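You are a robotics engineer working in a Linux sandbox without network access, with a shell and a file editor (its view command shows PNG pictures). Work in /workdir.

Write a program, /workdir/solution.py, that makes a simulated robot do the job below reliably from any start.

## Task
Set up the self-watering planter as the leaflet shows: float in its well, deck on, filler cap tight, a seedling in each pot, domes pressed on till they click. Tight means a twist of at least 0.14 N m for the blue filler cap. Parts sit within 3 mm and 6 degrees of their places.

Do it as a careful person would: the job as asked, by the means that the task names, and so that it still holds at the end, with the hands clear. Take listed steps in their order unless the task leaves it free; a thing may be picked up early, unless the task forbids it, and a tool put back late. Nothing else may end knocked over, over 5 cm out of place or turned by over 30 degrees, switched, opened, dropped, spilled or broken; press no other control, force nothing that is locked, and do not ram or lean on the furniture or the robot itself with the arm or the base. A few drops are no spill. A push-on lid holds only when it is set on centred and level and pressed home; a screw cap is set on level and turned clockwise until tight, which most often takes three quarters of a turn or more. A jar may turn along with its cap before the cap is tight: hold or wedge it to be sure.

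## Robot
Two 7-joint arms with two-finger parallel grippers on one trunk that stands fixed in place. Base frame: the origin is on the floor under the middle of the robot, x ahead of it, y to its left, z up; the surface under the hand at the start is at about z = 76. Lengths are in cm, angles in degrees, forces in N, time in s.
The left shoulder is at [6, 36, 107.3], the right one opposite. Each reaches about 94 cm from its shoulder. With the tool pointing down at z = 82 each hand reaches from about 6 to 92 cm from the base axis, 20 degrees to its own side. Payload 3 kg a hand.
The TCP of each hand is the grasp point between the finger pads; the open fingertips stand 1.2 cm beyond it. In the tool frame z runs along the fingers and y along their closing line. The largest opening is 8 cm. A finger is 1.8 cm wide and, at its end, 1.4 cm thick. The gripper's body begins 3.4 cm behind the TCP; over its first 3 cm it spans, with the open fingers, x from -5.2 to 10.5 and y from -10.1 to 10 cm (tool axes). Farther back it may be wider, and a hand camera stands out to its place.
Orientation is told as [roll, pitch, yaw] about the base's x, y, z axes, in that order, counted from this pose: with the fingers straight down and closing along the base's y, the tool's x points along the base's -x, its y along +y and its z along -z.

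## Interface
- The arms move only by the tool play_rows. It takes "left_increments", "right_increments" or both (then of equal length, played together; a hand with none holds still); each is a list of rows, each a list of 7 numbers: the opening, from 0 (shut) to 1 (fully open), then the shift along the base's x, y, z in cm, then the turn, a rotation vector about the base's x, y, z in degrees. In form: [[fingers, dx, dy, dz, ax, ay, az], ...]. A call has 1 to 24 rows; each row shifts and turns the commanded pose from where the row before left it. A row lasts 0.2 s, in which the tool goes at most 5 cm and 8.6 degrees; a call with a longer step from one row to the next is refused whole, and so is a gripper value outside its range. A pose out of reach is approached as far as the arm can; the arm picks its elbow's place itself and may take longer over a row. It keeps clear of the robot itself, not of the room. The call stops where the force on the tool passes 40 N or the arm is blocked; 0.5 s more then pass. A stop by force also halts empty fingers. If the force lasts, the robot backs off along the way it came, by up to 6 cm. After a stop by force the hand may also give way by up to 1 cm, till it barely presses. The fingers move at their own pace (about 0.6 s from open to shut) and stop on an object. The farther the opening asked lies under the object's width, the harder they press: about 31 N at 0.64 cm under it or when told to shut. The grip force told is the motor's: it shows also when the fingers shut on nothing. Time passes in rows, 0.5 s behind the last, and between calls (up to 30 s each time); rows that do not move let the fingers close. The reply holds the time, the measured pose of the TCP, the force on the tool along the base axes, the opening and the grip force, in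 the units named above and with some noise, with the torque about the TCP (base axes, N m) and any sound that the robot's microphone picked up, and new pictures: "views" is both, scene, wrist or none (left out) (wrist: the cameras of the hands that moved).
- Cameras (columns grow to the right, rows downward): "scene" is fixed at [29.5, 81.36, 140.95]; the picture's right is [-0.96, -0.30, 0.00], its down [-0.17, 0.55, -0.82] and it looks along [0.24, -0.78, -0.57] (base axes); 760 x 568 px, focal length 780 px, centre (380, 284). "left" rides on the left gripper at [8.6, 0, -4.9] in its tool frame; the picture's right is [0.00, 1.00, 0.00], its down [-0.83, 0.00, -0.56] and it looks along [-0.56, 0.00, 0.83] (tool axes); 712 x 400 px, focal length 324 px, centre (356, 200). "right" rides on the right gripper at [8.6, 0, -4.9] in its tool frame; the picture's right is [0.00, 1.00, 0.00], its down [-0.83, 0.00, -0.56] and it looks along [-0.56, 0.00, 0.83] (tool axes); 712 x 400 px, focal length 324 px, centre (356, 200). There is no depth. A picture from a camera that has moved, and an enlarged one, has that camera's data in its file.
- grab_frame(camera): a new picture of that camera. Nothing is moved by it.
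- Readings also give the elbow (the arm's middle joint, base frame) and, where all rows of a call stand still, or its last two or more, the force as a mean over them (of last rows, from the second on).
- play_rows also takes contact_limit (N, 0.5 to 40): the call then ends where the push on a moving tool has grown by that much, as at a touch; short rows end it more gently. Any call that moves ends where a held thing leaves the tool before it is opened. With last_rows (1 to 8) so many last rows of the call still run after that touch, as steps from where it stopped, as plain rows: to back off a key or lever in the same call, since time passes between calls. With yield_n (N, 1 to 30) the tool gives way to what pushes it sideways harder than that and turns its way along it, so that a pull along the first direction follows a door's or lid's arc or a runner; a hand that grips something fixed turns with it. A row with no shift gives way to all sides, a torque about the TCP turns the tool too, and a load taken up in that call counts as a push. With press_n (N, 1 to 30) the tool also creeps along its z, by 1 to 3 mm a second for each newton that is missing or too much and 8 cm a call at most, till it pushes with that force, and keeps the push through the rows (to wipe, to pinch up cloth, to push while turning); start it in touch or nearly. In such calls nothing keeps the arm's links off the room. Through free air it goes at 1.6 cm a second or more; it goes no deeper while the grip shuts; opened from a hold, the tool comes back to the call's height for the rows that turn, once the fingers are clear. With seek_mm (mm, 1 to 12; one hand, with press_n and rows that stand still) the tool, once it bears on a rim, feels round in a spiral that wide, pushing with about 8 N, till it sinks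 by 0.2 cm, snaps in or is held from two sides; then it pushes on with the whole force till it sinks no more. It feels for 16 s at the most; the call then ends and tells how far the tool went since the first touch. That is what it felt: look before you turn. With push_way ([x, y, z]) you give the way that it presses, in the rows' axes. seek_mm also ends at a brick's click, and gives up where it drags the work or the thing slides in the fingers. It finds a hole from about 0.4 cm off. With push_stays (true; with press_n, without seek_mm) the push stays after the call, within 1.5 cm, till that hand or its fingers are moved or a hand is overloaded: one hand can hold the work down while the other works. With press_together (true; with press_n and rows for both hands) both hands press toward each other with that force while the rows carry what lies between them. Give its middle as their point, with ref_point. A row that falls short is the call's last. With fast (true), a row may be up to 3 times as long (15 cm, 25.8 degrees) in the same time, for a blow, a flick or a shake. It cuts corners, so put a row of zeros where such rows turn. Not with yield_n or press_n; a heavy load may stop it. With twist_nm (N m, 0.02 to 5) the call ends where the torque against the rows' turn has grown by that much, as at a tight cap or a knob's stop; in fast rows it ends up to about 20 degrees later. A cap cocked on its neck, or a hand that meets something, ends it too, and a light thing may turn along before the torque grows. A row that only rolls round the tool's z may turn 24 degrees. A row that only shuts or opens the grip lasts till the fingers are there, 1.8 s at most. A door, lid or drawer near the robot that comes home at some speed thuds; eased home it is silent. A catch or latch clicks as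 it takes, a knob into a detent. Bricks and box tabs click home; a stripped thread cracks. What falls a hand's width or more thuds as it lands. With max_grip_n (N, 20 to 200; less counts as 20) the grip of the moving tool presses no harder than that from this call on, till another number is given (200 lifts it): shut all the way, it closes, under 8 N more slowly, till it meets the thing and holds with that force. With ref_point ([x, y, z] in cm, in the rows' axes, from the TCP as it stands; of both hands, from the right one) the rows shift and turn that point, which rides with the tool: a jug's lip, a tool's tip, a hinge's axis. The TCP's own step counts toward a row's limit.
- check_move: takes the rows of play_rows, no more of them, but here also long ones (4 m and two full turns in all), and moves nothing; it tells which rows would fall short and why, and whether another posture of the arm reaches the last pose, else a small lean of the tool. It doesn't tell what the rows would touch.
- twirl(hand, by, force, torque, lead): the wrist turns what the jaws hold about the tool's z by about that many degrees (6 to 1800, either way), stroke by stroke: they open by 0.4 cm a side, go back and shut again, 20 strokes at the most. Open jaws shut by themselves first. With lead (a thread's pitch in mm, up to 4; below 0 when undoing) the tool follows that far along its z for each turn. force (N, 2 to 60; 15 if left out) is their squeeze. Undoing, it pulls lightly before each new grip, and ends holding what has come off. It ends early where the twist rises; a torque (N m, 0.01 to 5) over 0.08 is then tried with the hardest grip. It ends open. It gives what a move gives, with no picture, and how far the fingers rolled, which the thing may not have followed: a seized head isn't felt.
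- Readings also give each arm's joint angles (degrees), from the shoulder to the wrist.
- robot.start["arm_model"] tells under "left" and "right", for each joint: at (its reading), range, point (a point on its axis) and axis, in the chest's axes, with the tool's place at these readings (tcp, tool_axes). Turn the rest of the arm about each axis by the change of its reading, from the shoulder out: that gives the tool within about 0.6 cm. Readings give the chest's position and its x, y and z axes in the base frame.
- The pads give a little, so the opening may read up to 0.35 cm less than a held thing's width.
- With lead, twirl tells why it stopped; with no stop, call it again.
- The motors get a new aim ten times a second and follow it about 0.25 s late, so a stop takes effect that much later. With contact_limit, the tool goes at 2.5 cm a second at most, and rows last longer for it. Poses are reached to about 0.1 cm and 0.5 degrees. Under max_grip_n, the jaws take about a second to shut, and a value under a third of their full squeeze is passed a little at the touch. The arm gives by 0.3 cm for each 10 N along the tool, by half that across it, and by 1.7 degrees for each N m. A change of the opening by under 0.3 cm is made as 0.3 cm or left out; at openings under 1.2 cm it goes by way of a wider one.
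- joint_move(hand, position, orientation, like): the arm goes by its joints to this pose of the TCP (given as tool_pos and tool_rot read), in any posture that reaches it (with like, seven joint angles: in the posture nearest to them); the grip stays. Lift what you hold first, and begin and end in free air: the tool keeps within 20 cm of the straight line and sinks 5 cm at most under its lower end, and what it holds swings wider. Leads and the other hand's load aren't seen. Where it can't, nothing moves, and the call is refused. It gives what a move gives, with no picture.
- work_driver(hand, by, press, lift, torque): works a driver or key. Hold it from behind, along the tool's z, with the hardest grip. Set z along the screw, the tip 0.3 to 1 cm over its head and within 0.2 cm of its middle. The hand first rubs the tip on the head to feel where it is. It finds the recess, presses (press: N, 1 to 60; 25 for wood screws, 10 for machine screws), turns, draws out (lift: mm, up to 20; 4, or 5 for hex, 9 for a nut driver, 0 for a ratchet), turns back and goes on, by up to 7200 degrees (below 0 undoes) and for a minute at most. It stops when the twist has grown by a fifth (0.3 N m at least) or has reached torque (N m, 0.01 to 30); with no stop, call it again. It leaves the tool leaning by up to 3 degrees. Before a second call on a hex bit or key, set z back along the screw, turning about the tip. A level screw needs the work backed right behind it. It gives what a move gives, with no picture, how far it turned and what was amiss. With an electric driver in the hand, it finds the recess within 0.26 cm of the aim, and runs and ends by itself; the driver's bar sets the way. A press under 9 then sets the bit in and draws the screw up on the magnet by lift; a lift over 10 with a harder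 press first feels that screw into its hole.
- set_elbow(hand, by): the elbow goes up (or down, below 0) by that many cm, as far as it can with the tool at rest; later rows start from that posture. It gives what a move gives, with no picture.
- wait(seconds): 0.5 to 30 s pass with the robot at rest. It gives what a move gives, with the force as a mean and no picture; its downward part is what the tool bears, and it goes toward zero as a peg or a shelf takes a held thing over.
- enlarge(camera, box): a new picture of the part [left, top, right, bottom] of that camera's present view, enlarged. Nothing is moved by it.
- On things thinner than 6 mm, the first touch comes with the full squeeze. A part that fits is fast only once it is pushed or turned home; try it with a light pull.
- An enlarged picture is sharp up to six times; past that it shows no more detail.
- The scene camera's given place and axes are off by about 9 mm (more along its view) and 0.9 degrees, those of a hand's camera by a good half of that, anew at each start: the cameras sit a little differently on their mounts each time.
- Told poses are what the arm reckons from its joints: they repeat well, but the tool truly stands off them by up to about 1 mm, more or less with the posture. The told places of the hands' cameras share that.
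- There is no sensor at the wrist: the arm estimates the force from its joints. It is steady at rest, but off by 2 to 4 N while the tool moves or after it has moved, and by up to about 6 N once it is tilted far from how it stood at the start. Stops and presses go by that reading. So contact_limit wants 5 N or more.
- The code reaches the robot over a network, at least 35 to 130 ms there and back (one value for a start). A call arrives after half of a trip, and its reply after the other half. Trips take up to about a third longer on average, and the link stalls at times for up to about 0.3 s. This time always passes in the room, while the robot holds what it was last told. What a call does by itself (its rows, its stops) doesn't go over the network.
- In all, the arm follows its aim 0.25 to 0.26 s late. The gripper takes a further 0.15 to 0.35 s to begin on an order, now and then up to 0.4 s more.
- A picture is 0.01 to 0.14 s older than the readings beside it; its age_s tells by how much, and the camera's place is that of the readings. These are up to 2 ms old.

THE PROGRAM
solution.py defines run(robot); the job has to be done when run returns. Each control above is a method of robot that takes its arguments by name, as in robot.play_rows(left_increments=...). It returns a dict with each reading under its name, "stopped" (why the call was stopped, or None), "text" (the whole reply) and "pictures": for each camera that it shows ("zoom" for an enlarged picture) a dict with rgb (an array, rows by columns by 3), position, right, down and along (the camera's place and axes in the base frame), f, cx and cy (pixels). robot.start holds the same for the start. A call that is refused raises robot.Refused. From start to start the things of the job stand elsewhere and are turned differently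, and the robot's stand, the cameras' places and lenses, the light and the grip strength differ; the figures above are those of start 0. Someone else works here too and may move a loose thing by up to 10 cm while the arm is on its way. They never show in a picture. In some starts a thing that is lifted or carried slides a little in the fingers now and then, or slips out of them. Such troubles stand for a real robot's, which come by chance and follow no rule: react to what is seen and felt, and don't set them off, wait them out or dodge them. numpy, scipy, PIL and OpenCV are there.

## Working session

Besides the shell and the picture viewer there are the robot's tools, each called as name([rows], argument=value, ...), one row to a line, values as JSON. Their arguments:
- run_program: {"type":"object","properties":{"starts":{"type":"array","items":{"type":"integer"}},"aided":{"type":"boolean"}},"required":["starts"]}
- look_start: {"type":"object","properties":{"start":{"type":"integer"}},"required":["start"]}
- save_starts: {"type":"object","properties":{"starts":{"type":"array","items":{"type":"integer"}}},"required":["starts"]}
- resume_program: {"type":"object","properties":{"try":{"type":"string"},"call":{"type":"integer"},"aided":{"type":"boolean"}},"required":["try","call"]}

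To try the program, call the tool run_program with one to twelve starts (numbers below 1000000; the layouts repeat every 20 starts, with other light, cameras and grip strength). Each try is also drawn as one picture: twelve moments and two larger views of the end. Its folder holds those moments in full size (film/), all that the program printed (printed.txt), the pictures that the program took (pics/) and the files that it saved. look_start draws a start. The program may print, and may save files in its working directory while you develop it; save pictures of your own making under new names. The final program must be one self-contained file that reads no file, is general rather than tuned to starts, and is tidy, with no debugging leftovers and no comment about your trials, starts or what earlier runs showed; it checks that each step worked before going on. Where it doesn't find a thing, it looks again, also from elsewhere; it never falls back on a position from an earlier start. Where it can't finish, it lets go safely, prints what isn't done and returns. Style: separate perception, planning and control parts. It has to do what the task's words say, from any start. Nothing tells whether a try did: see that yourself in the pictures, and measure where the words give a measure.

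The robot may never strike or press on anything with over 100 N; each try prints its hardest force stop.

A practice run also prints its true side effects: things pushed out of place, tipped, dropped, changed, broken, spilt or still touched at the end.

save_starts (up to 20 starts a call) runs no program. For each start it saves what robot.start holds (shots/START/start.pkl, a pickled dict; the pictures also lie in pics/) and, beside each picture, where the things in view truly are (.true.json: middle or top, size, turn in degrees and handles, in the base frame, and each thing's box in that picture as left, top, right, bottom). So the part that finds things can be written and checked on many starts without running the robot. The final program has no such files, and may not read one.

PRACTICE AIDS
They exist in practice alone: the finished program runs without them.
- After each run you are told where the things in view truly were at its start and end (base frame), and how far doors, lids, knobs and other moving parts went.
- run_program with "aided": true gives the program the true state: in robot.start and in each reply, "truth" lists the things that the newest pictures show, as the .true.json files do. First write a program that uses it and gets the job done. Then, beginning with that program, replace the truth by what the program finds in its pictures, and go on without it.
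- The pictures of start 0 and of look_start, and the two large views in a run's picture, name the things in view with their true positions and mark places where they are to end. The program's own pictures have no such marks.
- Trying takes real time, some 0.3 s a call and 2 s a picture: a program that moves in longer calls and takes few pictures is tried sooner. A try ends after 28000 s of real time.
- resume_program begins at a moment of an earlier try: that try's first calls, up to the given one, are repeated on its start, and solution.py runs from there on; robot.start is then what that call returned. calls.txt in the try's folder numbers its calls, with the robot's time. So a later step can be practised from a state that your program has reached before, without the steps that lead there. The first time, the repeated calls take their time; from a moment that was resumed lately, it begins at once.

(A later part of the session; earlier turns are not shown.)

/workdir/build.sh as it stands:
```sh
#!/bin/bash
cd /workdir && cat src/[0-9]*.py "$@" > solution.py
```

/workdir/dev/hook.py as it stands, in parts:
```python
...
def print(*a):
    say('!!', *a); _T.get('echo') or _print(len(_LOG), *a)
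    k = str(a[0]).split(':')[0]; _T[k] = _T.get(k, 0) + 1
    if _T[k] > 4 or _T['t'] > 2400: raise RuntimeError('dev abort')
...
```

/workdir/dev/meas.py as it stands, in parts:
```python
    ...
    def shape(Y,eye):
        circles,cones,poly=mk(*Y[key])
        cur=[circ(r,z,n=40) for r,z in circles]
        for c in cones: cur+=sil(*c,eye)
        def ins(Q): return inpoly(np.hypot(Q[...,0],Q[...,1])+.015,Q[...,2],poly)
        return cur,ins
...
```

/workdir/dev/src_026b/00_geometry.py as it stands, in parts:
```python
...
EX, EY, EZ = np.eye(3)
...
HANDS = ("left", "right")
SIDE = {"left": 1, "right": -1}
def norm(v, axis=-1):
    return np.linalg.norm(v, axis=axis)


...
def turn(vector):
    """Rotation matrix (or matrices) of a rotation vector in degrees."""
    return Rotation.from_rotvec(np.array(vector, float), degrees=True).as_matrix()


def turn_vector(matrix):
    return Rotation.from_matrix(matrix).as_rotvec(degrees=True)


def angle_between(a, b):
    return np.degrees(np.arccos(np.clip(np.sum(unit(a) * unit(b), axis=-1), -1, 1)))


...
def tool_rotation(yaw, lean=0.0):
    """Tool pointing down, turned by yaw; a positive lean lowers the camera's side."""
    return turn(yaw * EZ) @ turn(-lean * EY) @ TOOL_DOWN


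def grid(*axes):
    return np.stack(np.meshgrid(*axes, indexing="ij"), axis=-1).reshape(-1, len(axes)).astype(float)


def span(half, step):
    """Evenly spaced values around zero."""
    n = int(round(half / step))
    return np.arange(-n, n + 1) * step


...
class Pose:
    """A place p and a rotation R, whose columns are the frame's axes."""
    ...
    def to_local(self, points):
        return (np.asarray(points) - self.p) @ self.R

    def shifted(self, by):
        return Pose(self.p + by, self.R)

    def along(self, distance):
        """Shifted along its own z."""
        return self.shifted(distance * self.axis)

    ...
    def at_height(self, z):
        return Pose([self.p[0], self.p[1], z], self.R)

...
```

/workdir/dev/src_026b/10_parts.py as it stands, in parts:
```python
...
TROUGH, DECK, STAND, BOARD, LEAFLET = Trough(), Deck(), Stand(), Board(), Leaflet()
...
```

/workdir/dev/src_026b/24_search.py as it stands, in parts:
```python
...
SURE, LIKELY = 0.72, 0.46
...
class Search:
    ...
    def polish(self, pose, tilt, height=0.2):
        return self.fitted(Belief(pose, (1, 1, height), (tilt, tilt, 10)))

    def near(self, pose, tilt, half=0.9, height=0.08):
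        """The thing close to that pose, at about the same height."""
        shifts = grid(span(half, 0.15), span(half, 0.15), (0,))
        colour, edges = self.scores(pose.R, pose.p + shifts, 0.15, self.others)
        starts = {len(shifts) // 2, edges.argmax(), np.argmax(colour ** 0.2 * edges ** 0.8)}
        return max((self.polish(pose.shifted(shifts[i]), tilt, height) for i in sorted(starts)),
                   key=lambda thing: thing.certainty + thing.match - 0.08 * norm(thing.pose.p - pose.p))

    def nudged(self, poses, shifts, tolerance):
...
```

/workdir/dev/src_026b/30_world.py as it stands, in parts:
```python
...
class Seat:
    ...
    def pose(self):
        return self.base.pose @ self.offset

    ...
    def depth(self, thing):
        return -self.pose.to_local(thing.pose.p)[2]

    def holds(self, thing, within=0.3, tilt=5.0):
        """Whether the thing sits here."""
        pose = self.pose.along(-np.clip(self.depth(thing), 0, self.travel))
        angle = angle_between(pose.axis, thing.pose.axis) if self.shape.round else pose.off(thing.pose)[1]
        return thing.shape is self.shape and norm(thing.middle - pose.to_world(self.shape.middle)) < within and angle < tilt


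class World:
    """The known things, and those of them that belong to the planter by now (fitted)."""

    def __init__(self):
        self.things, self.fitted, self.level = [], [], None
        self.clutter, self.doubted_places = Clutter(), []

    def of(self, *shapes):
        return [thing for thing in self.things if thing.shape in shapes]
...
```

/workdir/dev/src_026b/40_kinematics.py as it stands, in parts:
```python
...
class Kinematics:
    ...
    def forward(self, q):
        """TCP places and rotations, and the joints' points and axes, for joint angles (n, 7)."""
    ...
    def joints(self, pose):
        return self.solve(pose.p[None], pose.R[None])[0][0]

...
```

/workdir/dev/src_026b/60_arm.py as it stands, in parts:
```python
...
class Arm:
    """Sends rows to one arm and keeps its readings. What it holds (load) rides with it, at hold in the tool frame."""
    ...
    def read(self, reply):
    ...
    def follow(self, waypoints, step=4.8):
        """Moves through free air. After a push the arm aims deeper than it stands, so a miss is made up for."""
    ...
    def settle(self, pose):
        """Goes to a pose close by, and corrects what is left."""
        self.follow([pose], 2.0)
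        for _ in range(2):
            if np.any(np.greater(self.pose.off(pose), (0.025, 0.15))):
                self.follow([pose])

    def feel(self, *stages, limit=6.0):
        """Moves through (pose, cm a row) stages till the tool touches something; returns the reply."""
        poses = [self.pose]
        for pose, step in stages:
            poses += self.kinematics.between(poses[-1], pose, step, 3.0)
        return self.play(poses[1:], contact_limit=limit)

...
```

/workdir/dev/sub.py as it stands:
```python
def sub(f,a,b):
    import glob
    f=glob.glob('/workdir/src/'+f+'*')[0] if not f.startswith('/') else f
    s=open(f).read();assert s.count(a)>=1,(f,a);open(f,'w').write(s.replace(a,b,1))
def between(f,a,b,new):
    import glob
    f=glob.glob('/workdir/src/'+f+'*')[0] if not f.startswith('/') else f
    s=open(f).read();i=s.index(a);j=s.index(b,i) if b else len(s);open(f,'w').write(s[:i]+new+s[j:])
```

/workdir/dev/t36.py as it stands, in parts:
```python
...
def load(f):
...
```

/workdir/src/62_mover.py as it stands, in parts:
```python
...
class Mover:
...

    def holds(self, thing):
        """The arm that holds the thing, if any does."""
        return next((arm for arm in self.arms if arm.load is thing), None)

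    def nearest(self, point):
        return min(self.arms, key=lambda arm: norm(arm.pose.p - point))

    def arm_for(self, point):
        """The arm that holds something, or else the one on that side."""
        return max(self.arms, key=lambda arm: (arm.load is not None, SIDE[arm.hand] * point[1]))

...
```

```bash
cd /workdir && for r in 025_start10 025_start15 026_start58 027_start63 027_start74 027_start79; do echo $r; awk '/== put the deck on/{f=1} /== screw/{f=0} f' runs/$r/trace.txt | grep -v refit | sed 's/the force on the tool changed by as much as was asked//' | cut -c1-190 | tail -n +2; done; sed -n 168,215p src/10_parts.py
```

```text
025_start10
  269 183 take right deck w2.2 cost 5.8 [ 77.3 -10.8  79.6] y-0 l[-0. -0.] -> [ 66.2 -10.   82.4] tilt 0>0
  289 200   held deck m0.80 slid [ 0.06 -0.05  0.02] [-0.04  0.01 -0.02]  err[-0.02 -0.01 -0.1 ] tilt 0.1/0 yaw-0.0
  289 201   planter ['0.85']  err[-0.04 -0.03 -0.04] tilt 0.0/0 yaw-0.0
  289 201   base trough ['0.86'] [ 66.25 -10.04  79.96]  err[-0.05 -0.04 -0.04] tilt 0.0/0 yaw-0.1
  296 205   lowered left 0.23 off [0.05 0.1  0.23] F [-2.2  2.2  4.8] op 2.1 dq 9
  301 208   planter ['0.83']  err[-0.08  0.03 -0.03] tilt 0.0/0 yaw0.0
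  301 208   seen_in deck True [(0.6, 0.61, [0.0, 0.06, 0.01], 0.5), (0.76, 0.81, [-0.05, 0.08, 0.21], 1.1)]
025_start15
  184 127 take right deck w2.2 cost 5.8 [ 72.3 -10.8  79.6] y0 l[-0. -0.] -> [ 61.3 -10.   82.4] tilt 0>0
  194 130   unwound right [-12. -40. -18. 153. -13.  67. -20.]
  217 147   held deck m0.78 slid [ 0.05 -0.03 -0.03] [0.03 0.01 0.08]  err[-0.04 -0.03 -0.02] tilt 0.3/0 yaw-0.0
  217 148   planter ['0.86']  err[ 0.02 -0.02  0.02] tilt 0.1/0 yaw0.0
  217 148   base trough ['0.86'] [ 61.32 -10.02  80.02]  err[ 0.02 -0.02  0.02] tilt 0.1/0 yaw0.0
  224 152   lowered left 0.28 off [ 0.05 -0.06  0.28] F [ 0.  -1.7  2.7] op 2.09 dq 5
  228 155   planter ['0.66', '0.87', '0.87']  err[ 0.   -0.    0.02] tilt 0.1/0 yaw0.1
  228 155   seen_in deck True [(0.82, 0.84, [0.0, 0.01, 0.01], 0.3), (0.82, 0.85, [0.01, 0.01, 0.01], 0.3)]
026_start58
  180 127 take right deck w2.2 cost 10.0 [77.3 -0.8 79.6] y0 l[-0. -0.] -> [66.3 -0.  82.4] tilt 0>0
  200 144   held deck m0.75 slid [ 0.08 -0.01  0.01] [-0.02  0.02 -0.1 ]  err[-0.05 -0.01 -0.02] tilt 0.3/0 yaw0.2
  200 145   planter ['0.81']  err[-0.01 -0.03  0.02] tilt 0.2/0 yaw0.1
  200 145   base trough ['0.81'] [66.28 -0.02 80.02]  err[-0.02 -0.02  0.02] tilt 0.2/0 yaw0.1
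  208 149    play_rows {'contact_limit': 6.0} stopped in row 14 (right hand):  [66.37, -0.79, 84.21] [-2.2, -0.2, -0.2]
  216 155   lowered left 0.15 off [-0.1  -0.06  0.15] F [-0.4  0.2  4.7] op 2.09 dq 8
  220 158   planter ['0.57', '0.80']  err[-0.02 -0.05  0.02] tilt 0.1/0 yaw0.1
  220 158   seen_in deck True [(0.77, 0.77, [0.02, -0.04, -0.02], 1.0), (0.77, 0.77, [0.03, -0.07, -0.04], 1.7)]
027_start63
  181 127 take right deck w2.2 cost 5.8 [ 67.  -11.   79.6] y0 l[-0. -0.] -> [ 56.1 -10.3  82.4] tilt 0>0
  188 130   unwound right [-16. -39. -15. 152. -10.  66. -23.]
  210 147   held deck m0.73 slid [ 0.05 -0.04  0.01] [ 0.03  0.   -0.18]  err[-0.02  0.07 -0.02] tilt 0.1/0 yaw-0.5
  210 148   planter ['0.86']  err[-0.08  0.04  0.02] tilt 0.1/0 yaw0.3
  210 148   base trough ['0.88'] [ 56.03 -10.26  80.02]  err[-0.07  0.04  0.02] tilt 0.0/0 yaw0.3
  218 152    play_rows {'contact_limit': 6.0} stopped in row 14 (right hand):  [56.16, -11.05, 84.23] [2.9, -1.0, 0.9]
  227 158    play_rows {'contact_limit': 6.0} stopped in row 13 (right hand):  [55.9, -11.08, 84.26] [1.6, -1.8, 2.2]
  235 164    play_rows {'contact_limit': 6.0} stopped in row 13 (right hand):  [56.31, -11.13, 84.25] [1.3, 0.6, 2.2]
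  244 170   lowered left 0.02 off [-0.07 -0.07  0.02] F [ 3.8 -1.   1.9] op 2.1 dq 0
  248 173   planter ['0.66', '0.85']  err[-0.07  0.03  0.02] tilt 0.1/0 yaw0.3
  248 173   seen_in deck True [(0.81, 0.84, [0.02, -0.02, 0.0], 0.3), (0.81, 0.85, [0.03, -0.03, 0.0], 0.4)]
027_start74
  228 152 take right deck w2.2 cost 8.9 [62.3 -5.8 79.6] y-0 l[-0. -0.] -> [50.8 -5.8 82.3] tilt 0>0
  256 170   held deck m0.82 slid [0.03 0.02 0.04] [ 0.02 -0.05  0.03]  err[ 0.08 -0.08 -0.12] tilt 0.3/0 yaw0.4
  256 171   planter ['0.73', '0.73']  err[ 0.02  0.   -0.07] tilt 0.1/0 yaw0.4
  256 171   base trough ['0.78'] [50.73 -5.8  79.92]  err[ 0.03  0.   -0.08] tilt 0.2/0 yaw0.4
  264 175    play_rows {'contact_limit': 6.0} stopped in row 13 (right hand):  [50.55, -4.94, 84.13] [-1.2, 1.0, 0.1]
  273 181   lowered left 0.12 off [0.12 0.01 0.12] F [-1.   0.5 -0.4] op 2.11 dq 11
  277 184   planter ['0.86', '0.61']  err[ 0.01 -0.05 -0.07] tilt 0.1/0 yaw0.4
  277 184   seen_in deck True [(0.82, 0.84, [0.03, -0.02, 0.0], 0.3), (0.82, 0.84, [0.05, -0.03, 0.0], 0.4)]
027_start79
  180 127 take left deck w2.2 cost 9.4 [77.3  9.2 79.6] y-0 l[ 0. -0.] -> [64.6  3.3 82.4] tilt 0>0
  212 147   held deck m0.80 slid [-0.01  0.   -0.02] [ 0.04 -0.06  0.05]  err[-0.01 -0.03 -0.  ] tilt 0.3/0 yaw-0.2
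  212 148   planter ['0.77']  err[-0.01  0.03 -0.03] tilt 0.2/0 yaw-0.0
  212 148   base trough ['0.79'] [64.58  3.34 79.97]  err[-0.02  0.04 -0.03] tilt 0.2/0 yaw-0.1
  220 152    play_rows {'contact_limit': 6.0} stopped in row 14 (left hand):  [64.54, 4.13, 84.2] [0.6, 1.2, 0.6]
  229 158    play_rows {'contact_limit': 6.0} stopped in row 14 (left hand):  [64.84, 4.04, 84.2] [0.3, 1.3, 0.8]
  238 164    play_rows {'contact_limit': 6.0} stopped in row 14 (left hand):  [64.45, 4.14, 84.19] [-0.5, 0.7, 2.3]
  247 170   lowered left 0.03 off [ 0.08 -0.01  0.03] F [0.2 1.2 0.6] op 2.09 dq 21
  250 173   planter ['0.89', '0.89']  err[-0.03  0.04 -0.04] tilt 0.2/0 yaw-0.1
  250 173   seen_in deck True [(0.8, 0.82, [-0.01, -0.04, -0.0], 0.6), (0.8, 0.82, [-0.02, -0.05, -0.0], 1.6)]
class Deck(Shape):
    HALF, THICKNESS = (12.9, 3.1), 0.5
    HOLES_X, HOLE = (-8.8, -2.4, 4.0), 2.1
    NECK_X, NECK_OUTER, NECK_INNER, NECK_TOP = 10.4, 1.28, 0.94, 2.12

    def __init__(self):
        (x, y), top = self.HALF, self.THICKNESS
        super().__init__("deck", (-x, -y, 0), (x, y, self.NECK_TOP))
        self.skin = np.vstack([box_skin((-x, -y, 0), (x, y, top), 1.3),
                               circle(self.NECK_OUTER, self.NECK_TOP, self.NECK_X)[0]])
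        self.edges = joined([rectangle(x, y, top), *(circle(self.HOLE, top, hole) for hole in self.HOLES_X),
                             circle(self.NECK_OUTER, self.NECK_TOP, self.NECK_X, 0.25),
                             circle(self.NECK_INNER, self.NECK_TOP, self.NECK_X, 0.25)])
        face = grid(span(12, 1.5), span(2.6, 1.3), (top,))
        self.patches = [("green", face[self.distance(face) < 0.05]),
                        ("not green", rectangle(x + 1.5, y + 1.5, top, 2.5)[0]),
                        ("not green", joined(circle(0.8, top, hole) for hole in self.HOLES_X)[0])]

    def distance(self, points):
        x, y = self.HALF
        plate = box_distance(points, (-x, -y, 0), (x, y, self.THICKNESS))
        holes = np.min([np.hypot(points[..., 0] - hole, points[..., 1]) for hole in self.HOLES_X], axis=0)
        out = np.hypot(points[..., 0] - self.NECK_X, points[..., 1])
        neck = np.maximum(out - self.NECK_OUTER, abs(points[..., 2] - self.NECK_TOP / 2) - self.NECK_TOP / 2)
        return np.maximum(np.minimum(plate, neck), np.maximum(self.HOLE - holes, self.NECK_INNER - out))


class Stand(Shape):
    """The two battens on which the deck lies at first, in the deck's frame."""

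    def __init__(self):
        super().__init__("deck's stand", (-6.4, -3.1, -1.2), (6.4, 3.1, 0))

    def distance(self, points):
        return np.maximum(super().distance(points), 5.6 - abs(points[..., 0]))


class Board(Shape):
    HALF, THICKNESS, RIM = (30.0, 10.0), 1.1, 0.22

    def __init__(self):
        (x, y), top = self.HALF, self.THICKNESS
        super().__init__("work board", (-x, -y, 0), (x, y, top))
        self.edges = rectangle(x - self.RIM, y - self.RIM, top)
        inside, around = rectangle(x - 1.2, y - 1.2, top, 3.0)[0], rectangle(x + 1.2, y + 1.2, top, 3.0)[0]
        self.patches = [("grey blue", inside), ("not wood", inside), ("not grey blue", around)]
```

```bash
cd /workdir && cat > dev/t57.py <<'E'
import pickle,sys,numpy as np
np.set_printoptions(precision=2,suppress=True,linewidth=200)
run,a,b,h=sys.argv[1],int(sys.argv[2]),int(sys.argv[3]),sys.argv[4]
start,log=pickle.load(open(f'/workdir/runs/{run}/log.pkl','rb'))
last=None
for i,(n,k,r) in enumerate(log,1):
    if isinstance(r,str) or n!='play_rows' or h+'_increments' not in k: continue
    cur=np.r_[r[h+'_tool_pos'],r[h+'_tool_rot']]
    if a<=i<=b:
        s=np.sum(k[h+'_increments'],axis=0)[1:]
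        print(i,len(k[h+'_increments']),'aim',last+s,'miss',cur-last-s,'F',r[h+'_contact_force'],'T',r[h+'_ft_torque'],'STOP' if r['stopped'] else '')
    last=cur
E
python dev/t57.py 027_start63 149 171 right; python dev/t57.py 027_start79 149 171 left
```

```text
149 6 aim [ 56.1  -11.06  85.37  -0.09   0.24   0.51] miss [ 0.01 -0.05 -0.04  0.39 -0.14 -0.11] F [3.1, -1.3, -1.1] T [0.16, 0.28, -0.06] 
150 2 aim [ 56.1  -11.06  85.37  -0.09   0.23   0.51] miss [-0.03  0.01  0.01  0.09  0.27 -0.11] F [3.4, -1.2, -1.8] T [0.13, 0.32, -0.06] 
151 2 aim [ 56.1  -11.06  85.37  -0.09   0.24   0.51] miss [ 0.03  0.01  0.01 -0.31 -0.14 -0.11] F [2.8, -0.8, -1.3] T [0.1, 0.26, -0.05] 
152 14 aim [ 56.1  -11.06  83.79  -0.09   0.24   0.51] miss [ 0.06  0.01  0.44 -0.11 -0.34 -0.21] F [2.9, -1.0, 0.9] T [0.27, 0.22, -0.03] STOP
154 2 aim [ 56.16 -11.05  84.73  -0.2   -0.1    0.3 ] miss [0.01 0.01 0.03 0.1  0.4  0.4 ] F [3.8, -1.3, -2.5] T [0.14, 0.45, -0.11] 
155 3 aim [ 55.95 -11.07  85.37  -0.09   0.24   0.51] miss [-0.09 -0.   -0.01 -0.01  0.06  0.19] F [4.0, -0.3, -3.1] T [0.01, 0.48, -0.13] 
156 2 aim [ 55.95 -11.07  85.37  -0.09   0.24   0.51] miss [ 0.04  0.02 -0.04 -0.01  0.06 -0.31] F [2.8, -0.1, -2.6] T [-0.03, 0.37, -0.12] 
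157 2 aim [ 55.95 -11.07  85.37  -0.09   0.24   0.51] miss [ 0.08  0.01  0.08 -0.01  0.06  0.19] F [3.1, -0.1, -2.5] T [-0.03, 0.37, -0.13] 
158 14 aim [ 55.95 -11.07  83.79  -0.09   0.24   0.51] miss [-0.05 -0.01  0.47 -0.01  0.06 -0.11] F [1.6, -1.8, 2.2] T [0.34, 0.3, 0.0] STOP
160 2 aim [ 55.9  -11.08  84.76  -0.1    0.3    0.4 ] miss [-0.01  0.01 -0.04  0.   -0.1   0.  ] F [1.4, -0.7, -2.3] T [0.02, 0.21, -0.09] 
161 3 aim [ 56.25 -11.06  85.37  -0.09   0.24   0.51] miss [ 0.03 -0.02  0.04 -0.01 -0.04 -0.11] F [1.3, 0.0, -1.9] T [-0.1, 0.16, -0.13] 
162 2 aim [ 56.25 -11.06  85.37  -0.09   0.24   0.51] miss [ 0.02 -0.03  0.03 -0.01 -0.04 -0.11] F [1.4, 0.0, -1.9] T [-0.1, 0.17, -0.13] 
163 2 aim [ 56.25 -11.06  85.37  -0.09   0.24   0.51] miss [-0.09  0.07 -0.02 -0.01 -0.04 -0.11] F [2.2, -0.2, -1.3] T [-0.05, 0.25, -0.13] 
164 13 aim [ 56.25 -11.06  83.79  -0.09   0.24   0.51] miss [ 0.06 -0.07  0.46 -0.01 -0.04  0.29] F [1.3, 0.6, 2.2] T [0.12, 0.22, -0.09] STOP
166 2 aim [ 56.31 -11.13  84.75  -0.1    0.2    0.8 ] miss [-0.01  0.01 -0.03  0.    0.    0.1 ] F [1.7, -0.4, -1.9] T [0.03, 0.22, -0.22] 
167 3 aim [ 56.1  -11.06  85.37  -0.09   0.24   0.51] miss [-0.08 -0.02  0.03  0.09 -0.04 -0.21] F [2.4, -0.3, -2.5] T [0.01, 0.31, -0.18] 
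168 2 aim [ 56.1  -11.06  85.37  -0.09   0.24   0.51] miss [-0.01  0.05 -0.01 -0.01 -0.04 -0.21] F [1.9, -0.4, -2.1] T [0.01, 0.27, -0.16] 
169 2 aim [ 56.1  -11.06  85.37  -0.09   0.24   0.51] miss [ 0.08 -0.03 -0.03  0.09 -0.04  0.29] F [1.3, -0.5, -1.3] T [0.0, 0.22, -0.17] 
170 13 aim [ 56.1  -11.06  83.79  -0.09   0.24   0.51] miss [-0.07 -0.07 -0.    0.09 -0.04 -0.21] F [3.8, -1.0, 1.9] T [0.04, 0.44, -0.16] 
171 2 aim [ 56.03 -11.13  83.79   0.     0.2    0.3 ] miss [0.01 0.   0.   0.   0.   0.  ] F [3.8, -1.0, 2.4] T [0.04, 0.43, -0.16] 
149 6 aim [ 64.65   4.11  85.32   0.25  -0.21 175.93] miss [-0.05 -0.01  0.07 -0.15  0.01 -0.13] F [1.4, 1.4, -1.0] T [-0.11, 0.29, 0.17] 
150 2 aim [ 64.65   4.11  85.32   0.25  -0.21 175.93] miss [ 0.05  0.01 -0.06 -0.15  0.01 -0.13] F [1.2, 1.1, -1.1] T [-0.14, 0.27, 0.08] 
151 2 aim [ 64.65   4.11  85.32   0.25  -0.21 175.93] miss [ 0.05 -0.01  0.03 -0.55 -0.19  0.37] F [1.6, 1.2, -0.8] T [-0.18, 0.36, 0.08] 
152 14 aim [ 64.65   4.11  83.74  -0.56  -0.58 175.93] miss [-0.11  0.02  0.46  0.56  0.28 -0.13] F [0.6, 1.2, 0.6] T [-0.15, 0.22, 0.36] STOP
154 2 aim [ 64.54   4.13  84.7    0.    -0.3  175.8 ] miss [-0.01  0.04  0.    0.1   0.    0.  ] F [0.7, 1.6, -0.5] T [-0.22, 0.14, 0.16] 
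155 3 aim [ 64.8    4.1   85.32   0.25  -0.41 175.93] miss [-0.02 -0.09 -0.06 -0.25  0.61 -0.13] F [0.3, 2.2, -1.1] T [-0.34, 0.17, 0.12] 
156 2 aim [ 64.8    4.1   85.32   0.08   0.59 175.93] miss [ 0.06  0.05  0.03 -0.38 -0.99  0.37] F [0.9, 1.9, -0.4] T [-0.24, 0.33, 0.06] 
157 2 aim [ 64.8    4.1   85.32  -0.56  -0.58 175.93] miss [ 0.02  0.01  0.    0.76  0.38 -0.13] F [0.4, 1.5, 0.0] T [-0.17, 0.2, 0.09] 
158 14 aim [ 64.8    4.1   83.74   0.45  -0.22 175.93] miss [ 0.04 -0.06  0.46 -0.55  0.42 -0.03] F [0.3, 1.3, 0.8] T [-0.2, 0.36, 0.15] STOP
160 2 aim [ 64.84   4.04  84.7   -0.1    0.2  175.9 ] miss [-0.04  0.13 -0.04  0.    0.    0.  ] F [0.5, 1.0, -0.3] T [-0.13, 0.36, -0.08] 
161 3 aim [ 64.5    4.12  85.32  -0.12   0.6  175.93] miss [-0.   -0.1   0.   -0.28 -1.   -0.03] F [0.8, 1.6, 0.7] T [-0.17, 0.46, -0.02] 
162 2 aim [ 64.5    4.12  85.32  -0.76  -0.58 175.94] miss [-0.03 -0.   -0.01  0.76  0.28 -0.04] F [0.7, 1.5, 0.4] T [-0.21, 0.42, -0.01] 
163 2 aim [ 64.5    4.12  85.32   0.05  -0.41 175.93] miss [ 0.08  0.04  0.06  0.05  0.11 -0.03] F [0.4, 1.2, 0.7] T [-0.31, 0.4, 0.06] 
164 14 aim [ 64.5    4.12  83.74   0.25  -0.41 175.93] miss [-0.05  0.02  0.45 -0.25  0.11 -0.03] F [-0.5, 0.7, 2.3] T [-0.12, 0.24, 0.34] STOP
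166 2 aim [ 64.45   4.14  84.69   0.    -0.3  175.9 ] miss [-0.03  0.02  0.    0.    0.    0.  ] F [0.2, 0.8, 0.8] T [-0.17, 0.23, 0.1] 
167 3 aim [ 64.65   4.11  85.32   0.05  -0.41 175.93] miss [ 0.05  0.05 -0.05  0.05  0.11 -0.03] F [0.2, 0.6, 0.5] T [-0.18, 0.22, 0.08] 
168 2 aim [ 64.65   4.11  85.32   0.25  -0.41 175.93] miss [-0.08 -0.05  0.03 -0.35  0.61 -0.03] F [0.7, 1.4, 0.5] T [-0.13, 0.29, 0.11] 
169 2 aim [ 64.65   4.11  85.32  -0.12   0.6  175.93] miss [ 0.02  0.02  0.   -0.28 -1.   -0.03] F [0.4, 1.0, 0.7] T [-0.1, 0.21, 0.26] 
170 14 aim [ 64.65   4.11  83.74  -0.76  -0.58 175.94] miss [ 0.08 -0.01  0.01  0.76  0.38 -0.04] F [0.2, 1.2, 0.6] T [-0.16, 0.22, 0.35] 
171 2 aim [ 64.73   4.1   83.75   0.    -0.2  175.9 ] miss [0.   0.01 0.01 0.1  0.   0.  ] F [0.1, 1.3, 1.1] T [-0.17, 0.21, 0.35] 
```

```bash
cd /workdir && cat > dev/exp_desc.py <<'E'

import pickle
def run(robot):
    arms = [Arm(robot, hand) for hand in HANDS]
    rng = np.random.default_rng(int(abs(robot.start['left_tool_pos'][0]) * 100))
    for a in arms: a.follow([a.home])
    out = []
    for arm in arms:
        for rep in range(9):
            yaw = rng.choice([0, 0, -40, 40, 180, 90 * -SIDE[arm.hand]])
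            aim = Pose([rng.uniform(50, 66), rng.uniform(-8, 8), 96], tool_rotation(yaw))
            def err(p): return np.r_[arm.pose.p - p.p, turn_vector(arm.pose.R @ p.R.T)]
            def up(z): return aim.shifted(z * EZ)
            def raw(dz): arm.feel((arm.pose.shifted(-dz * EZ), 0.1))
            for kind in 'ABCD':
                arm.follow([up(5.6).shifted(rng.normal(size=3) * 0.1)])
                e = []
                if kind == 'A':
                    arm.settle(up(1.1)); e.append(err(up(1.1))); arm.feel((up(0), 0.1))
                if kind == 'B':
                    arm.follow([up(3)]); e.append(err(up(3)))
                    for z in (2, 1.1): arm.follow([up(z)]); e.append(err(up(z)))
                    arm.feel((up(0), 0.1))
                if kind == 'C':
                    arm.follow([up(3)]); e.append(err(up(3)))
                    for z in (2, 1.1): arm.follow([up(z)]); e.append(err(up(z)))
                    raw(1.1)
                if kind == 'D':
                    arm.follow([up(2)]); e.append(err(up(2)))
                    for z in (1.1, 0.7, 0.4, 0.2): arm.feel((up(z), 0.1)); e.append(err(up(z)))
                    raw(0.2)
                e.append(err(aim)); out.append((kind, arm.hand, yaw, np.array(e)))
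        arm.follow([arm.pose.at_height(108), arm.home])
    pickle.dump(out, open('out.pkl', 'wb'))
E
./build.sh dev/exp_desc.py
```

```text
(no output)
```

run_program(starts=[0,1], aided=true)

```text
start 0: the program ran to its end; ended at 640 s after 401 calls; force stops 0; side effects: none; picture: runs/028_start0/film.png
truly, at the start (base frame, cm): white planter trough middle [51.3, 5.0, 80.0], turned -90.0 degrees; cork float middle [71.0, -14.3, 78.8], turned -167.0 degrees; green planter deck middle [62.3, 5.0, 79.3], turned -90.0 degrees; small clay pot middle [48.1, 32.7, 79.1], turned -141.0 degrees; basil seedling plug middle [48.1, 22.5, 80.4], turned -80.0 degrees; small clay pot middle [55.4, 33.2, 79.1], turned -166.0 degrees; basil seedling plug middle [56.5, 24.0, 80.4], turned -90.0 degrees; small clay pot middle [63.7, 31.2, 79.1], turned -90.0 degrees; basil seedling plug middle [62.3, 25.2, 80.4], turned 123.0 degrees; clear dome middle [49.3, -21.2, 79.4], turned -90.0 degrees; clear dome middle [63.6, -13.0, 79.4], turned 180.0 degrees; clear dome middle [56.2, -14.0, 79.4], turned 150.0 degrees; blue filler cap middle [70.7, -23.1, 76.7], turned -70.0 degrees; coffee pot middle [57.0, -36.3, 80.5], turned 90.0 degrees; potting work board middle [56.5, 5.0, 77.1], turned -90.0 degrees; planter leaflet middle [76.4, 25.6, 89.3], turned -90.0 degrees
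truly, at the end (base frame, cm): white planter trough middle [51.3, 5.0, 80.0], turned -90.0 degrees; cork float middle [71.0, -14.3, 78.8], turned -167.0 degrees; green planter deck middle [62.3, 5.0, 79.3], turned -90.0 degrees; small clay pot middle [48.1, 32.7, 79.1], turned -141.0 degrees; basil seedling plug middle [48.1, 22.5, 80.4], turned -80.0 degrees; small clay pot middle [55.4, 33.2, 79.1], turned -166.0 degrees; basil seedling plug middle [56.5, 24.0, 80.4], turned -90.0 degrees; small clay pot middle [63.7, 31.2, 79.1], turned -90.0 degrees; basil seedling plug middle [62.3, 25.2, 80.4], turned 123.0 degrees; clear dome middle [49.3, -21.2, 79.4], turned -90.0 degrees; clear dome middle [63.6, -13.0, 79.4], turned 180.0 degrees; clear dome middle [56.2, -14.0, 79.4], turned 150.0 degrees; blue filler cap middle [70.7, -23.1, 76.7], turned -70.0 degrees; lighter trigger middle [51.6, 70.5, 78.8], slid to -0.0 (shut 0.0, open 0.3); music box lid middle [56.8, -73.0, 84.0], turned to -0.0 degrees (shut 0.0, open 100.0); coffee pot middle [57.0, -36.3, 80.5], turned 90.0 degrees
truly, parts that move: lighter trigger slides from 0 (shut) to 3 (open) mm: -0 at the start, -0 to -0 on the way, -0 at the end; music box lid turns from 0 (shut) to 100 (open) degrees: -0 at the start, -0 to -0 on the way, -0 at the end; soda stand head slides from 0 (shut) to 150 (open) mm: 0 at the start, 0 to 0 on the way, 0 at the end

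start 1: the program ran to its end; ended at 656 s after 404 calls; force stops 0; side effects: none; picture: runs/028_start1/film.png
truly, at the start (base frame, cm): white planter trough middle [51.3, -10.0, 80.0], turned -90.0 degrees; cork float middle [72.0, -14.1, 78.8], turned 16.0 degrees; green planter deck middle [62.3, -10.0, 79.3], turned -90.0 degrees; small clay pot middle [47.6, 16.7, 79.1], turned -144.0 degrees; basil seedling plug middle [49.3, 9.0, 80.4], turned -90.0 degrees; small clay pot middle [56.0, 19.7, 79.1], turned -81.0 degrees; basil seedling plug middle [54.7, 9.3, 80.4], turned 149.0 degrees; small clay pot middle [63.7, 16.2, 79.1], turned -90.0 degrees; basil seedling plug middle [63.7, 9.0, 80.4], turned -90.0 degrees; clear dome middle [44.8, -29.5, 79.0], turned -100.0 degrees; clear dome middle [70.2, -33.4, 78.3], turned -105.0 degrees; clear dome middle [60.2, -35.4, 79.4], turned -23.0 degrees; blue filler cap middle [53.4, -36.4, 77.8], turned 23.0 degrees; soda stand head middle [83.0, -18.0, 114.5], slid to 0.0 (shut 0.0, open 15.0); soda bottle middle [82.0, -31.0, 85.7], turned 90.0 degrees; planter leaflet middle [76.4, 10.6, 89.3], turned -90.0 degrees
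truly, at the end (base frame, cm): white planter trough middle [51.3, -10.0, 80.0], turned -90.0 degrees; cork float middle [72.0, -14.1, 78.8], turned 16.0 degrees; green planter deck middle [62.3, -10.0, 79.3], turned -90.0 degrees; small clay pot middle [47.6, 16.7, 79.1], turned -144.0 degrees; basil seedling plug middle [49.3, 9.0, 80.4], turned -90.0 degrees; small clay pot middle [56.0, 19.7, 79.1], turned -81.0 degrees; basil seedling plug middle [54.7, 9.3, 80.4], turned 149.0 degrees; small clay pot middle [63.7, 16.2, 79.1], turned -90.0 degrees; basil seedling plug middle [63.7, 9.0, 80.4], turned -90.0 degrees; clear dome middle [44.8, -29.5, 79.0], turned -100.0 degrees; clear dome middle [70.2, -33.4, 78.3], turned -105.0 degrees; clear dome middle [60.2, -35.4, 79.4], turned -23.0 degrees; blue filler cap middle [53.4, -36.4, 77.8], turned 23.0 degrees; lighter trigger middle [51.5, 55.6, 78.8], slid to -0.0 (shut 0.0, open 0.3); candle lighter middle [51.3, 54.1, 77.2], turned -100.0 degrees; coffee pot middle [57.0, -51.3, 80.5], turned 90.0 degrees
truly, parts that move: soda stand head slides from 0 (shut) to 150 (open) mm: 0 at the start, 0 to 0 on the way, 0 at the end; lighter trigger slides from 0 (shut) to 3 (open) mm: -0 at the start, -0 to -0 on the way, -0 at the end
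```

```bash
cd /workdir && cat > dev/t58.py <<'E'
import pickle,sys,glob,numpy as np
np.set_printoptions(precision=3,suppress=True,linewidth=200)
out=sum((pickle.load(open(f,'rb')) for f in glob.glob(f'/workdir/runs/{sys.argv[1]}*/out.pkl')),[])
for k in sorted({o[0] for o in out}):
    E=np.array([o[3] for o in out if o[0]==k])
    print(k,len(E));print(np.sqrt((E**2).mean(0)))
    print(' change last',np.sqrt(((E[:,-1]-E[:,-2])**2).mean(0)))
E
python dev/t58.py 028
```

```text
A 36
[[0.04  0.037 0.045 0.211 0.207 0.155]
 [0.05  0.036 0.048 0.188 0.161 0.153]]
 change last [0.077 0.046 0.079 0.291 0.26  0.24 ]
B 36
[[0.037 0.037 0.034 0.156 0.183 0.159]
 [0.04  0.044 0.038 0.197 0.175 0.16 ]
 [0.041 0.035 0.037 0.149 0.173 0.178]
 [0.043 0.045 0.05  0.144 0.18  0.171]]
 change last [0.067 0.059 0.063 0.171 0.311 0.289]
C 36
[[0.048 0.039 0.045 0.163 0.189 0.186]
 [0.042 0.04  0.04  0.206 0.144 0.208]
 [0.043 0.036 0.042 0.184 0.137 0.165]
 [0.041 0.038 0.047 0.187 0.132 0.178]]
 change last [0.037 0.032 0.041 0.07  0.081 0.085]
D 36
[[0.033 0.036 0.042 0.18  0.163 0.162]
 [0.033 0.037 0.044 0.159 0.162 0.155]
 [0.031 0.041 0.039 0.17  0.176 0.176]
 [0.032 0.05  0.053 0.182 0.151 0.149]
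 [0.032 0.031 0.041 0.169 0.153 0.23 ]
 [0.036 0.031 0.045 0.164 0.156 0.205]]
 change last [0.018 0.018 0.031 0.048 0.086 0.047]
```

```bash
cd /workdir && cat > dev/exp_desc.py <<'E'

import pickle
def run(robot):
    arms = [Arm(robot, hand) for hand in HANDS]
    rng = np.random.default_rng(int(abs(robot.start['left_tool_pos'][0]) * 100))
    old = Arm.call
    def call(arm, control, **k):
        for row in k.get(arm.hand + '_increments', []):
            arm.cmd = Pose(arm.cmd.p + row[1:4], turn(row[4:]) @ arm.cmd.R)
        return old(arm, control, **k)
    Arm.call = call
    for a in arms: a.cmd = a.pose
    for a in arms: a.follow([a.home])
    out = []
    for arm in arms:
        for rep in range(9):
            yaw = rng.choice([0, 0, -40, 40, 180, 90 * -SIDE[arm.hand]])
            aim = Pose([rng.uniform(50, 66), rng.uniform(-8, 8), 96], tool_rotation(yaw))
            def err(p): return np.r_[arm.pose.p - p.p, turn_vector(arm.pose.R @ p.R.T)]
            def up(z): return aim.shifted(z * EZ)
            def raw(dz): arm.feel((arm.pose.shifted(-dz * EZ), 0.1))
            for kind in 'EFGH':
                arm.follow([up(5.6).shifted(rng.normal(size=3) * 0.1)])
                e, js = [], []
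                def note(p): e.append(err(p)); js.append(np.r_[arm.joints, err(arm.cmd)])
                if kind in 'EH':
                    K = arm.kinematics
                    p, R, points, axes = (x[0] for x in K.forward(arm.joints[None]))
                    J = np.c_[np.cross(axes, p - points) * np.pi / 180, axes].T
                    s = np.sign(np.linalg.pinv(J) @ [0, 0, -1, 0, 0, 0])
                    d = -J @ s * (0.6 if kind == 'E' else 1.0)
                    for z, k in ((3.1, 2), (2.1, 1), (1.1, 0)):
                        g = Pose(up(z).p + k * d[:3] * [1, 1, 0], turn(k * d[3:]) @ aim.R)
                        arm.follow([g]); note(g)
                    raw(1.1)
                if kind == 'F':
                    for z in (1.1, 0):
                        arm.feel((Pose(arm.pose.p + up(z).p - arm.cmd.p, aim.R @ arm.cmd.R.T @ arm.pose.R), 0.3)); note(up(z))
                if kind == 'G':
                    arm.follow([up(4.1)]); note(up(4.1))
                    for z in (3.5, 2.9, 2.3, 1.7, 1.1):
                        x = err(up(z + 0.6)) * 0.35
                        arm.follow([Pose(arm.pose.p - 0.6 * EZ - x[:3], turn(-x[3:]) @ arm.pose.R)]); note(up(z))
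                    raw(1.1)
                note(aim); out.append((kind, arm.hand, yaw, np.array(e), np.array(js)))
        arm.follow([arm.pose.at_height(108), arm.home])
    pickle.dump(out, open('out.pkl', 'wb'))
E
./build.sh dev/exp_desc.py
```

```text
(no output)
```

run_program(starts=[0], aided=true)

```text
start 0: the program ran to its end; ended at 611 s after 383 calls; force stops 0; side effects: none; picture: runs/029_start0/film.png
truly, at the start (base frame, cm): white planter trough middle [51.3, 5.0, 80.0], turned -90.0 degrees; cork float middle [71.0, -14.3, 78.8], turned -167.0 degrees; green planter deck middle [62.3, 5.0, 79.3], turned -90.0 degrees; small clay pot middle [48.1, 32.7, 79.1], turned -141.0 degrees; basil seedling plug middle [48.1, 22.5, 80.4], turned -80.0 degrees; small clay pot middle [55.4, 33.2, 79.1], turned -166.0 degrees; basil seedling plug middle [56.5, 24.0, 80.4], turned -90.0 degrees; small clay pot middle [63.7, 31.2, 79.1], turned -90.0 degrees; basil seedling plug middle [62.3, 25.2, 80.4], turned 123.0 degrees; clear dome middle [49.3, -21.2, 79.4], turned -90.0 degrees; clear dome middle [63.6, -13.0, 79.4], turned 180.0 degrees; clear dome middle [56.2, -14.0, 79.4], turned 150.0 degrees; blue filler cap middle [70.7, -23.1, 76.7], turned -70.0 degrees; coffee pot middle [57.0, -36.3, 80.5], turned 90.0 degrees; potting work board middle [56.5, 5.0, 77.1], turned -90.0 degrees; planter leaflet middle [76.4, 25.6, 89.3], turned -90.0 degrees
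truly, at the end (base frame, cm): white planter trough middle [51.3, 5.0, 80.0], turned -90.0 degrees; cork float middle [71.0, -14.3, 78.8], turned -167.0 degrees; green planter deck middle [62.3, 5.0, 79.3], turned -90.0 degrees; small clay pot middle [48.1, 32.7, 79.1], turned -141.0 degrees; basil seedling plug middle [48.1, 22.5, 80.4], turned -80.0 degrees; small clay pot middle [55.4, 33.2, 79.1], turned -166.0 degrees; basil seedling plug middle [56.5, 24.0, 80.4], turned -90.0 degrees; small clay pot middle [63.7, 31.2, 79.1], turned -90.0 degrees; basil seedling plug middle [62.3, 25.2, 80.4], turned 123.0 degrees; clear dome middle [49.3, -21.2, 79.4], turned -90.0 degrees; clear dome middle [63.6, -13.0, 79.4], turned 180.0 degrees; clear dome middle [56.2, -14.0, 79.4], turned 150.0 degrees; blue filler cap middle [70.7, -23.1, 76.7], turned -70.0 degrees; lighter trigger middle [51.6, 70.5, 78.8], slid to -0.0 (shut 0.0, open 0.3); music box lid middle [56.8, -73.0, 84.0], turned to -0.0 degrees (shut 0.0, open 100.0); coffee pot middle [57.0, -36.3, 80.5], turned 90.0 degrees
truly, parts that move: lighter trigger slides from 0 (shut) to 3 (open) mm: -0 at the start, -0 to -0 on the way, -0 at the end; music box lid turns from 0 (shut) to 100 (open) degrees: -0 at the start, -0 to -0 on the way, -0 at the end; soda stand head slides from 0 (shut) to 150 (open) mm: 0 at the start, 0 to 0 on the way, 0 at the end
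```

```bash
cd /workdir && python dev/t58.py 029; python - <<'E'
import pickle,numpy as np
np.set_printoptions(precision=2,suppress=True,linewidth=200)
out=pickle.load(open('/workdir/runs/029_start0/out.pkl','rb'))
for o in [o for o in out if o[0]=='G'][:2]+[o for o in out if o[0]=='H'][:3]:
    print(o[:3]);print(np.c_[o[3][1:],np.diff(o[4][:,:7],axis=0),o[4][1:,7:]])
E
```

```text
E 18
[[0.03  0.042 0.044 0.172 0.218 0.154]
 [0.025 0.041 0.051 0.221 0.209 0.184]
 [0.032 0.036 0.037 0.177 0.232 0.194]
 [0.04  0.043 0.043 0.178 0.22  0.184]]
 change last [0.033 0.039 0.036 0.028 0.045 0.041]
F 18
[[0.128 0.114 0.087 0.124 0.118 0.16 ]
 [0.133 0.117 0.082 0.112 0.121 0.16 ]
 [0.133 0.117 0.082 0.112 0.121 0.16 ]]
 change last [0. 0. 0. 0. 0. 0.]
G 18
[[0.041 0.033 0.047 0.214 0.101 0.203]
 [0.029 0.036 0.026 0.178 0.165 0.207]
 [0.034 0.033 0.026 0.115 0.16  0.197]
 [0.024 0.029 0.037 0.118 0.176 0.122]
 [0.026 0.029 0.032 0.123 0.158 0.149]
 [0.025 0.026 0.028 0.148 0.143 0.133]
 [0.023 0.033 0.03  0.136 0.139 0.127]]
 change last [0.037 0.033 0.036 0.058 0.105 0.024]
H 18
[[0.038 0.037 0.041 0.117 0.172 0.198]
 [0.034 0.041 0.042 0.177 0.219 0.177]
 [0.035 0.044 0.042 0.15  0.146 0.184]
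 [0.03  0.04  0.037 0.139 0.144 0.175]]
 change last [0.039 0.04  0.034 0.041 0.033 0.047]
('G', 'left', np.int64(0))
[[-0.   -0.06  0.01  0.1   0.3  -0.    0.1   0.7  -0.1  -0.1  -0.2  -0.1   0.1   0.04 -0.09 -0.   -0.04  0.07 -0.  ]
 [-0.    0.03  0.    0.1   0.3  -0.    0.    0.3  -0.1   0.5  -0.3  -0.9   0.1   0.04 -0.02 -0.01 -0.    0.17 -0.  ]
 [-0.01  0.04  0.02  0.1   0.3  -0.    0.1   0.5  -0.2   0.3  -0.3  -0.6   0.2   0.03 -0.01  0.01  0.03  0.28 -0.  ]
 [ 0.02  0.02  0.01  0.1   0.3  -0.    0.2   0.5  -0.1   0.3  -0.3  -0.8   0.3   0.05 -0.01  0.01  0.07  0.38 -0.  ]
 [-0.05  0.02  0.01  0.3  -0.1   0.    0.3   0.4  -0.2   0.6  -0.8  -1.1   0.6  -0.01 -0.01  0.01  0.31  0.09 -0.  ]
 [-0.   -0.02  0.02  0.3  -0.2   0.    0.2   1.   -0.3   0.3  -0.7  -1.3   0.4   0.04 -0.05  0.02  0.31 -0.01  0.  ]]
('G', 'left', np.int64(0))
[[ 0.04 -0.04 -0.01  0.   -0.2   0.2   0.1   0.4  -0.2   0.2  -0.2  -0.6   0.2   0.1  -0.08  0.07 -0.07 -0.13  0.17]
 [ 0.04 -0.05 -0.01  0.   -0.1   0.2   0.1   0.4  -0.1   0.3  -0.2  -0.7   0.1   0.11 -0.1   0.06 -0.07 -0.1   0.24]
 [ 0.02 -0.01 -0.06  0.    0.2  -0.2  -0.1   0.5   0.    0.3   0.1  -0.5  -0.5   0.11 -0.08  0.01 -0.06  0.16 -0.09]
 [ 0.02 -0.04  0.    0.    0.2  -0.2   0.1   0.3  -0.1   0.2  -0.2  -0.6   0.2   0.11 -0.11  0.05 -0.06  0.23 -0.16]
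 [-0.01 -0.01 -0.05  0.    0.2  -0.2   0.1   0.5  -0.2   0.4  -0.2  -0.7   0.1   0.09 -0.09 -0.   -0.06  0.3  -0.23]
 [ 0.03  0.   -0.03  0.    0.1  -0.2   0.2   0.8  -0.3   0.4  -0.4  -1.3   0.2   0.13 -0.08  0.02 -0.06  0.2  -0.23]]
('H', 'left', np.int64(0))
[[ 0.05  0.07  0.01  0.1  -0.44  0.03  0.5   0.4  -0.5   0.8  -1.4  -0.6   1.3   0.05  0.02  0.01  0.01 -0.12 -0.12]
 [-0.03 -0.01  0.   -0.1  -0.1   0.2   0.3   0.8  -0.3   0.3  -0.5   0.1   1.    0.01  0.01  0.01 -0.09 -0.22  0.07]
 [-0.   -0.03 -0.05 -0.1  -0.1   0.2   0.3   1.   -0.3   0.4  -0.7  -1.4   0.4   0.04 -0.01 -0.04 -0.09 -0.22  0.07]]
('H', 'left', np.int64(0))
[[-0.01  0.07  0.02 -0.08  0.04  0.08  0.5   0.4  -0.5   0.7  -0.7  -0.3   1.    0.06 -0.03  0.08  0.09  0.14  0.01]
 [-0.03 -0.02 -0.1  -0.1   0.1  -0.2  -1.    1.2   1.4   0.   -2.2   0.3   1.5   0.03 -0.05 -0.02 -0.01  0.24 -0.19]
 [ 0.03 -0.04 -0.08 -0.1   0.1  -0.2   0.2   0.9  -0.3   0.4  -0.4  -1.2   0.3   0.09 -0.07  0.   -0.01  0.24 -0.19]]
('H', 'left', np.int64(-90))
[[-0.01 -0.06 -0.01  0.01 -0.11 -0.23 -0.6   0.2  -1.3   0.2  -0.3   0.    0.7   0.08 -0.03 -0.04 -0.08  0.03 -0.17]
 [ 0.01 -0.01  0.    0.1   0.2   0.1  -0.5   0.6  -1.4  -0.3  -0.2   0.7   0.8   0.1  -0.05 -0.04  0.02  0.23 -0.07]
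 [ 0.03 -0.03  0.02  0.1   0.2   0.    0.2   0.7  -0.3   0.5  -0.4  -1.1   0.2   0.12 -0.07 -0.02  0.02  0.23 -0.17]]
```

```bash
cd /workdir && python - <<'E'
exec(open('/workdir/dev/sub.py').read())
between('30','    def holds(self, thing, within','class World','''    def holds(self, thing):
        """Whether the thing sits here. A level deck at its height can only lie between the walls, which show less well."""
        pose = self.pose.along(-np.clip(self.depth(thing), 0, self.travel))
        off, tilt = pose.to_local(thing.middle) - self.shape.middle, angle_between(pose.axis, thing.pose.axis)
        if self.shape is DECK:
            return thing.shape is DECK and np.all(abs(off) < (0.7, 0.7, 0.18)) and tilt < 3.2 and pose.off(thing.pose)[1] < 5
        return thing.shape is self.shape and norm(off) < 0.3 and tilt < 5


''')
sub('24','''        return max((self.polish(pose.shifted(shifts[i]), tilt, height) for i in sorted(starts)),
                   key=lambda thing: thing.certainty + thing.match - 0.08 * norm(thing.pose.p - pose.p))
''','''        found = likeliest(pose.shifted(shifts[i]) for i in sorted(starts))
        if found.match < SURE and not self.shape.round:
            found = likeliest(found.pose @ Pose(by) for by in grid(span(0.3, 0.3), span(0.3, 0.3), (0,)))
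        return found
''')
sub('24','''        """The thing close to that pose, at about the same height."""
''','''        """The thing close to that pose, at about the same height. Long edges are easily taken for their neighbours."""
        def likeliest(poses):
            return max((self.polish(Pose([*start.p[:2], pose.p[2]], pose.R), tilt, height) for start in poses),
                       key=lambda thing: thing.certainty + thing.match - 0.08 * norm(thing.pose.p - pose.p))

''')
E
python dev/replay.py 027_start69 182 2>&1 | tail -12 | cut -c1-200
```

```text
  244 156 take right deck w2.2 cost 6.4 [67.3 -0.8 79.6] y-0 l[-0. -0.] -> [55.2 -1.5 82.4] tilt 0>0
  251 161   refit deck 1 s0.80 m0.81 n2 [67.28 -0.03 79.3 ] t0  err[-0.02 -0.03  0.  ] tilt 0.1/0 yaw-0.0
  256 164   refit deck 1 s0.82 m0.85 n1 [67.26 -0.03 79.31] t0  err[-0.04 -0.03  0.01] tilt 0.1/0 yaw0.0
  256 164   refit deck 2 s0.85 m0.85 n1 [67.27 -0.03 79.3 ] t0  err[-0.03 -0.03  0.  ] tilt 0.1/0 yaw0.0
  269 174   held deck m0.78 slid [0.04 0.04 0.03] [-0.03  0.    0.27]  err[-0.05 -0.05 -0.01] tilt 0.1/0 yaw-0.2
  269 175   planter ['0.64', '0.78']  err[-0.03 -0.11 -0.02] tilt 0.1/0 yaw0.0
  269 175   base trough ['0.74'] [55.16 -1.51 79.98]  err[-0.04 -0.11 -0.02] tilt 0.1/0 yaw-0.0
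  277 179   lowered left 0.02 off [-0.02  0.03  0.02] F [ 0.7 -0.4  0.1] op 2.09 dq 6
  281 182   planter ['0.56', '0.58', '0.53', '0.56', '0.49', '0.52', '0.60', '0.57', '0.52', '0.60', '0.55', '0.53']  err[-0.3   0.21 -0.06] tilt 0.1/0 yaw0.2
  281 182   seen_in deck True [(0.58, 0.54, [0.11, 0.12, -0.03], 1.4), (0.82, 0.84, [0.25, 0.24, 0.02], 0.4)]
  281 182 == screw the filler cap tight
  281 182 take right filler cap w3.3 cost 4.8 [ 57.  -18.9  78.9] y-75 l[19.  5.] -> [ 54.9 -11.6  83.9] tilt 0>0
```

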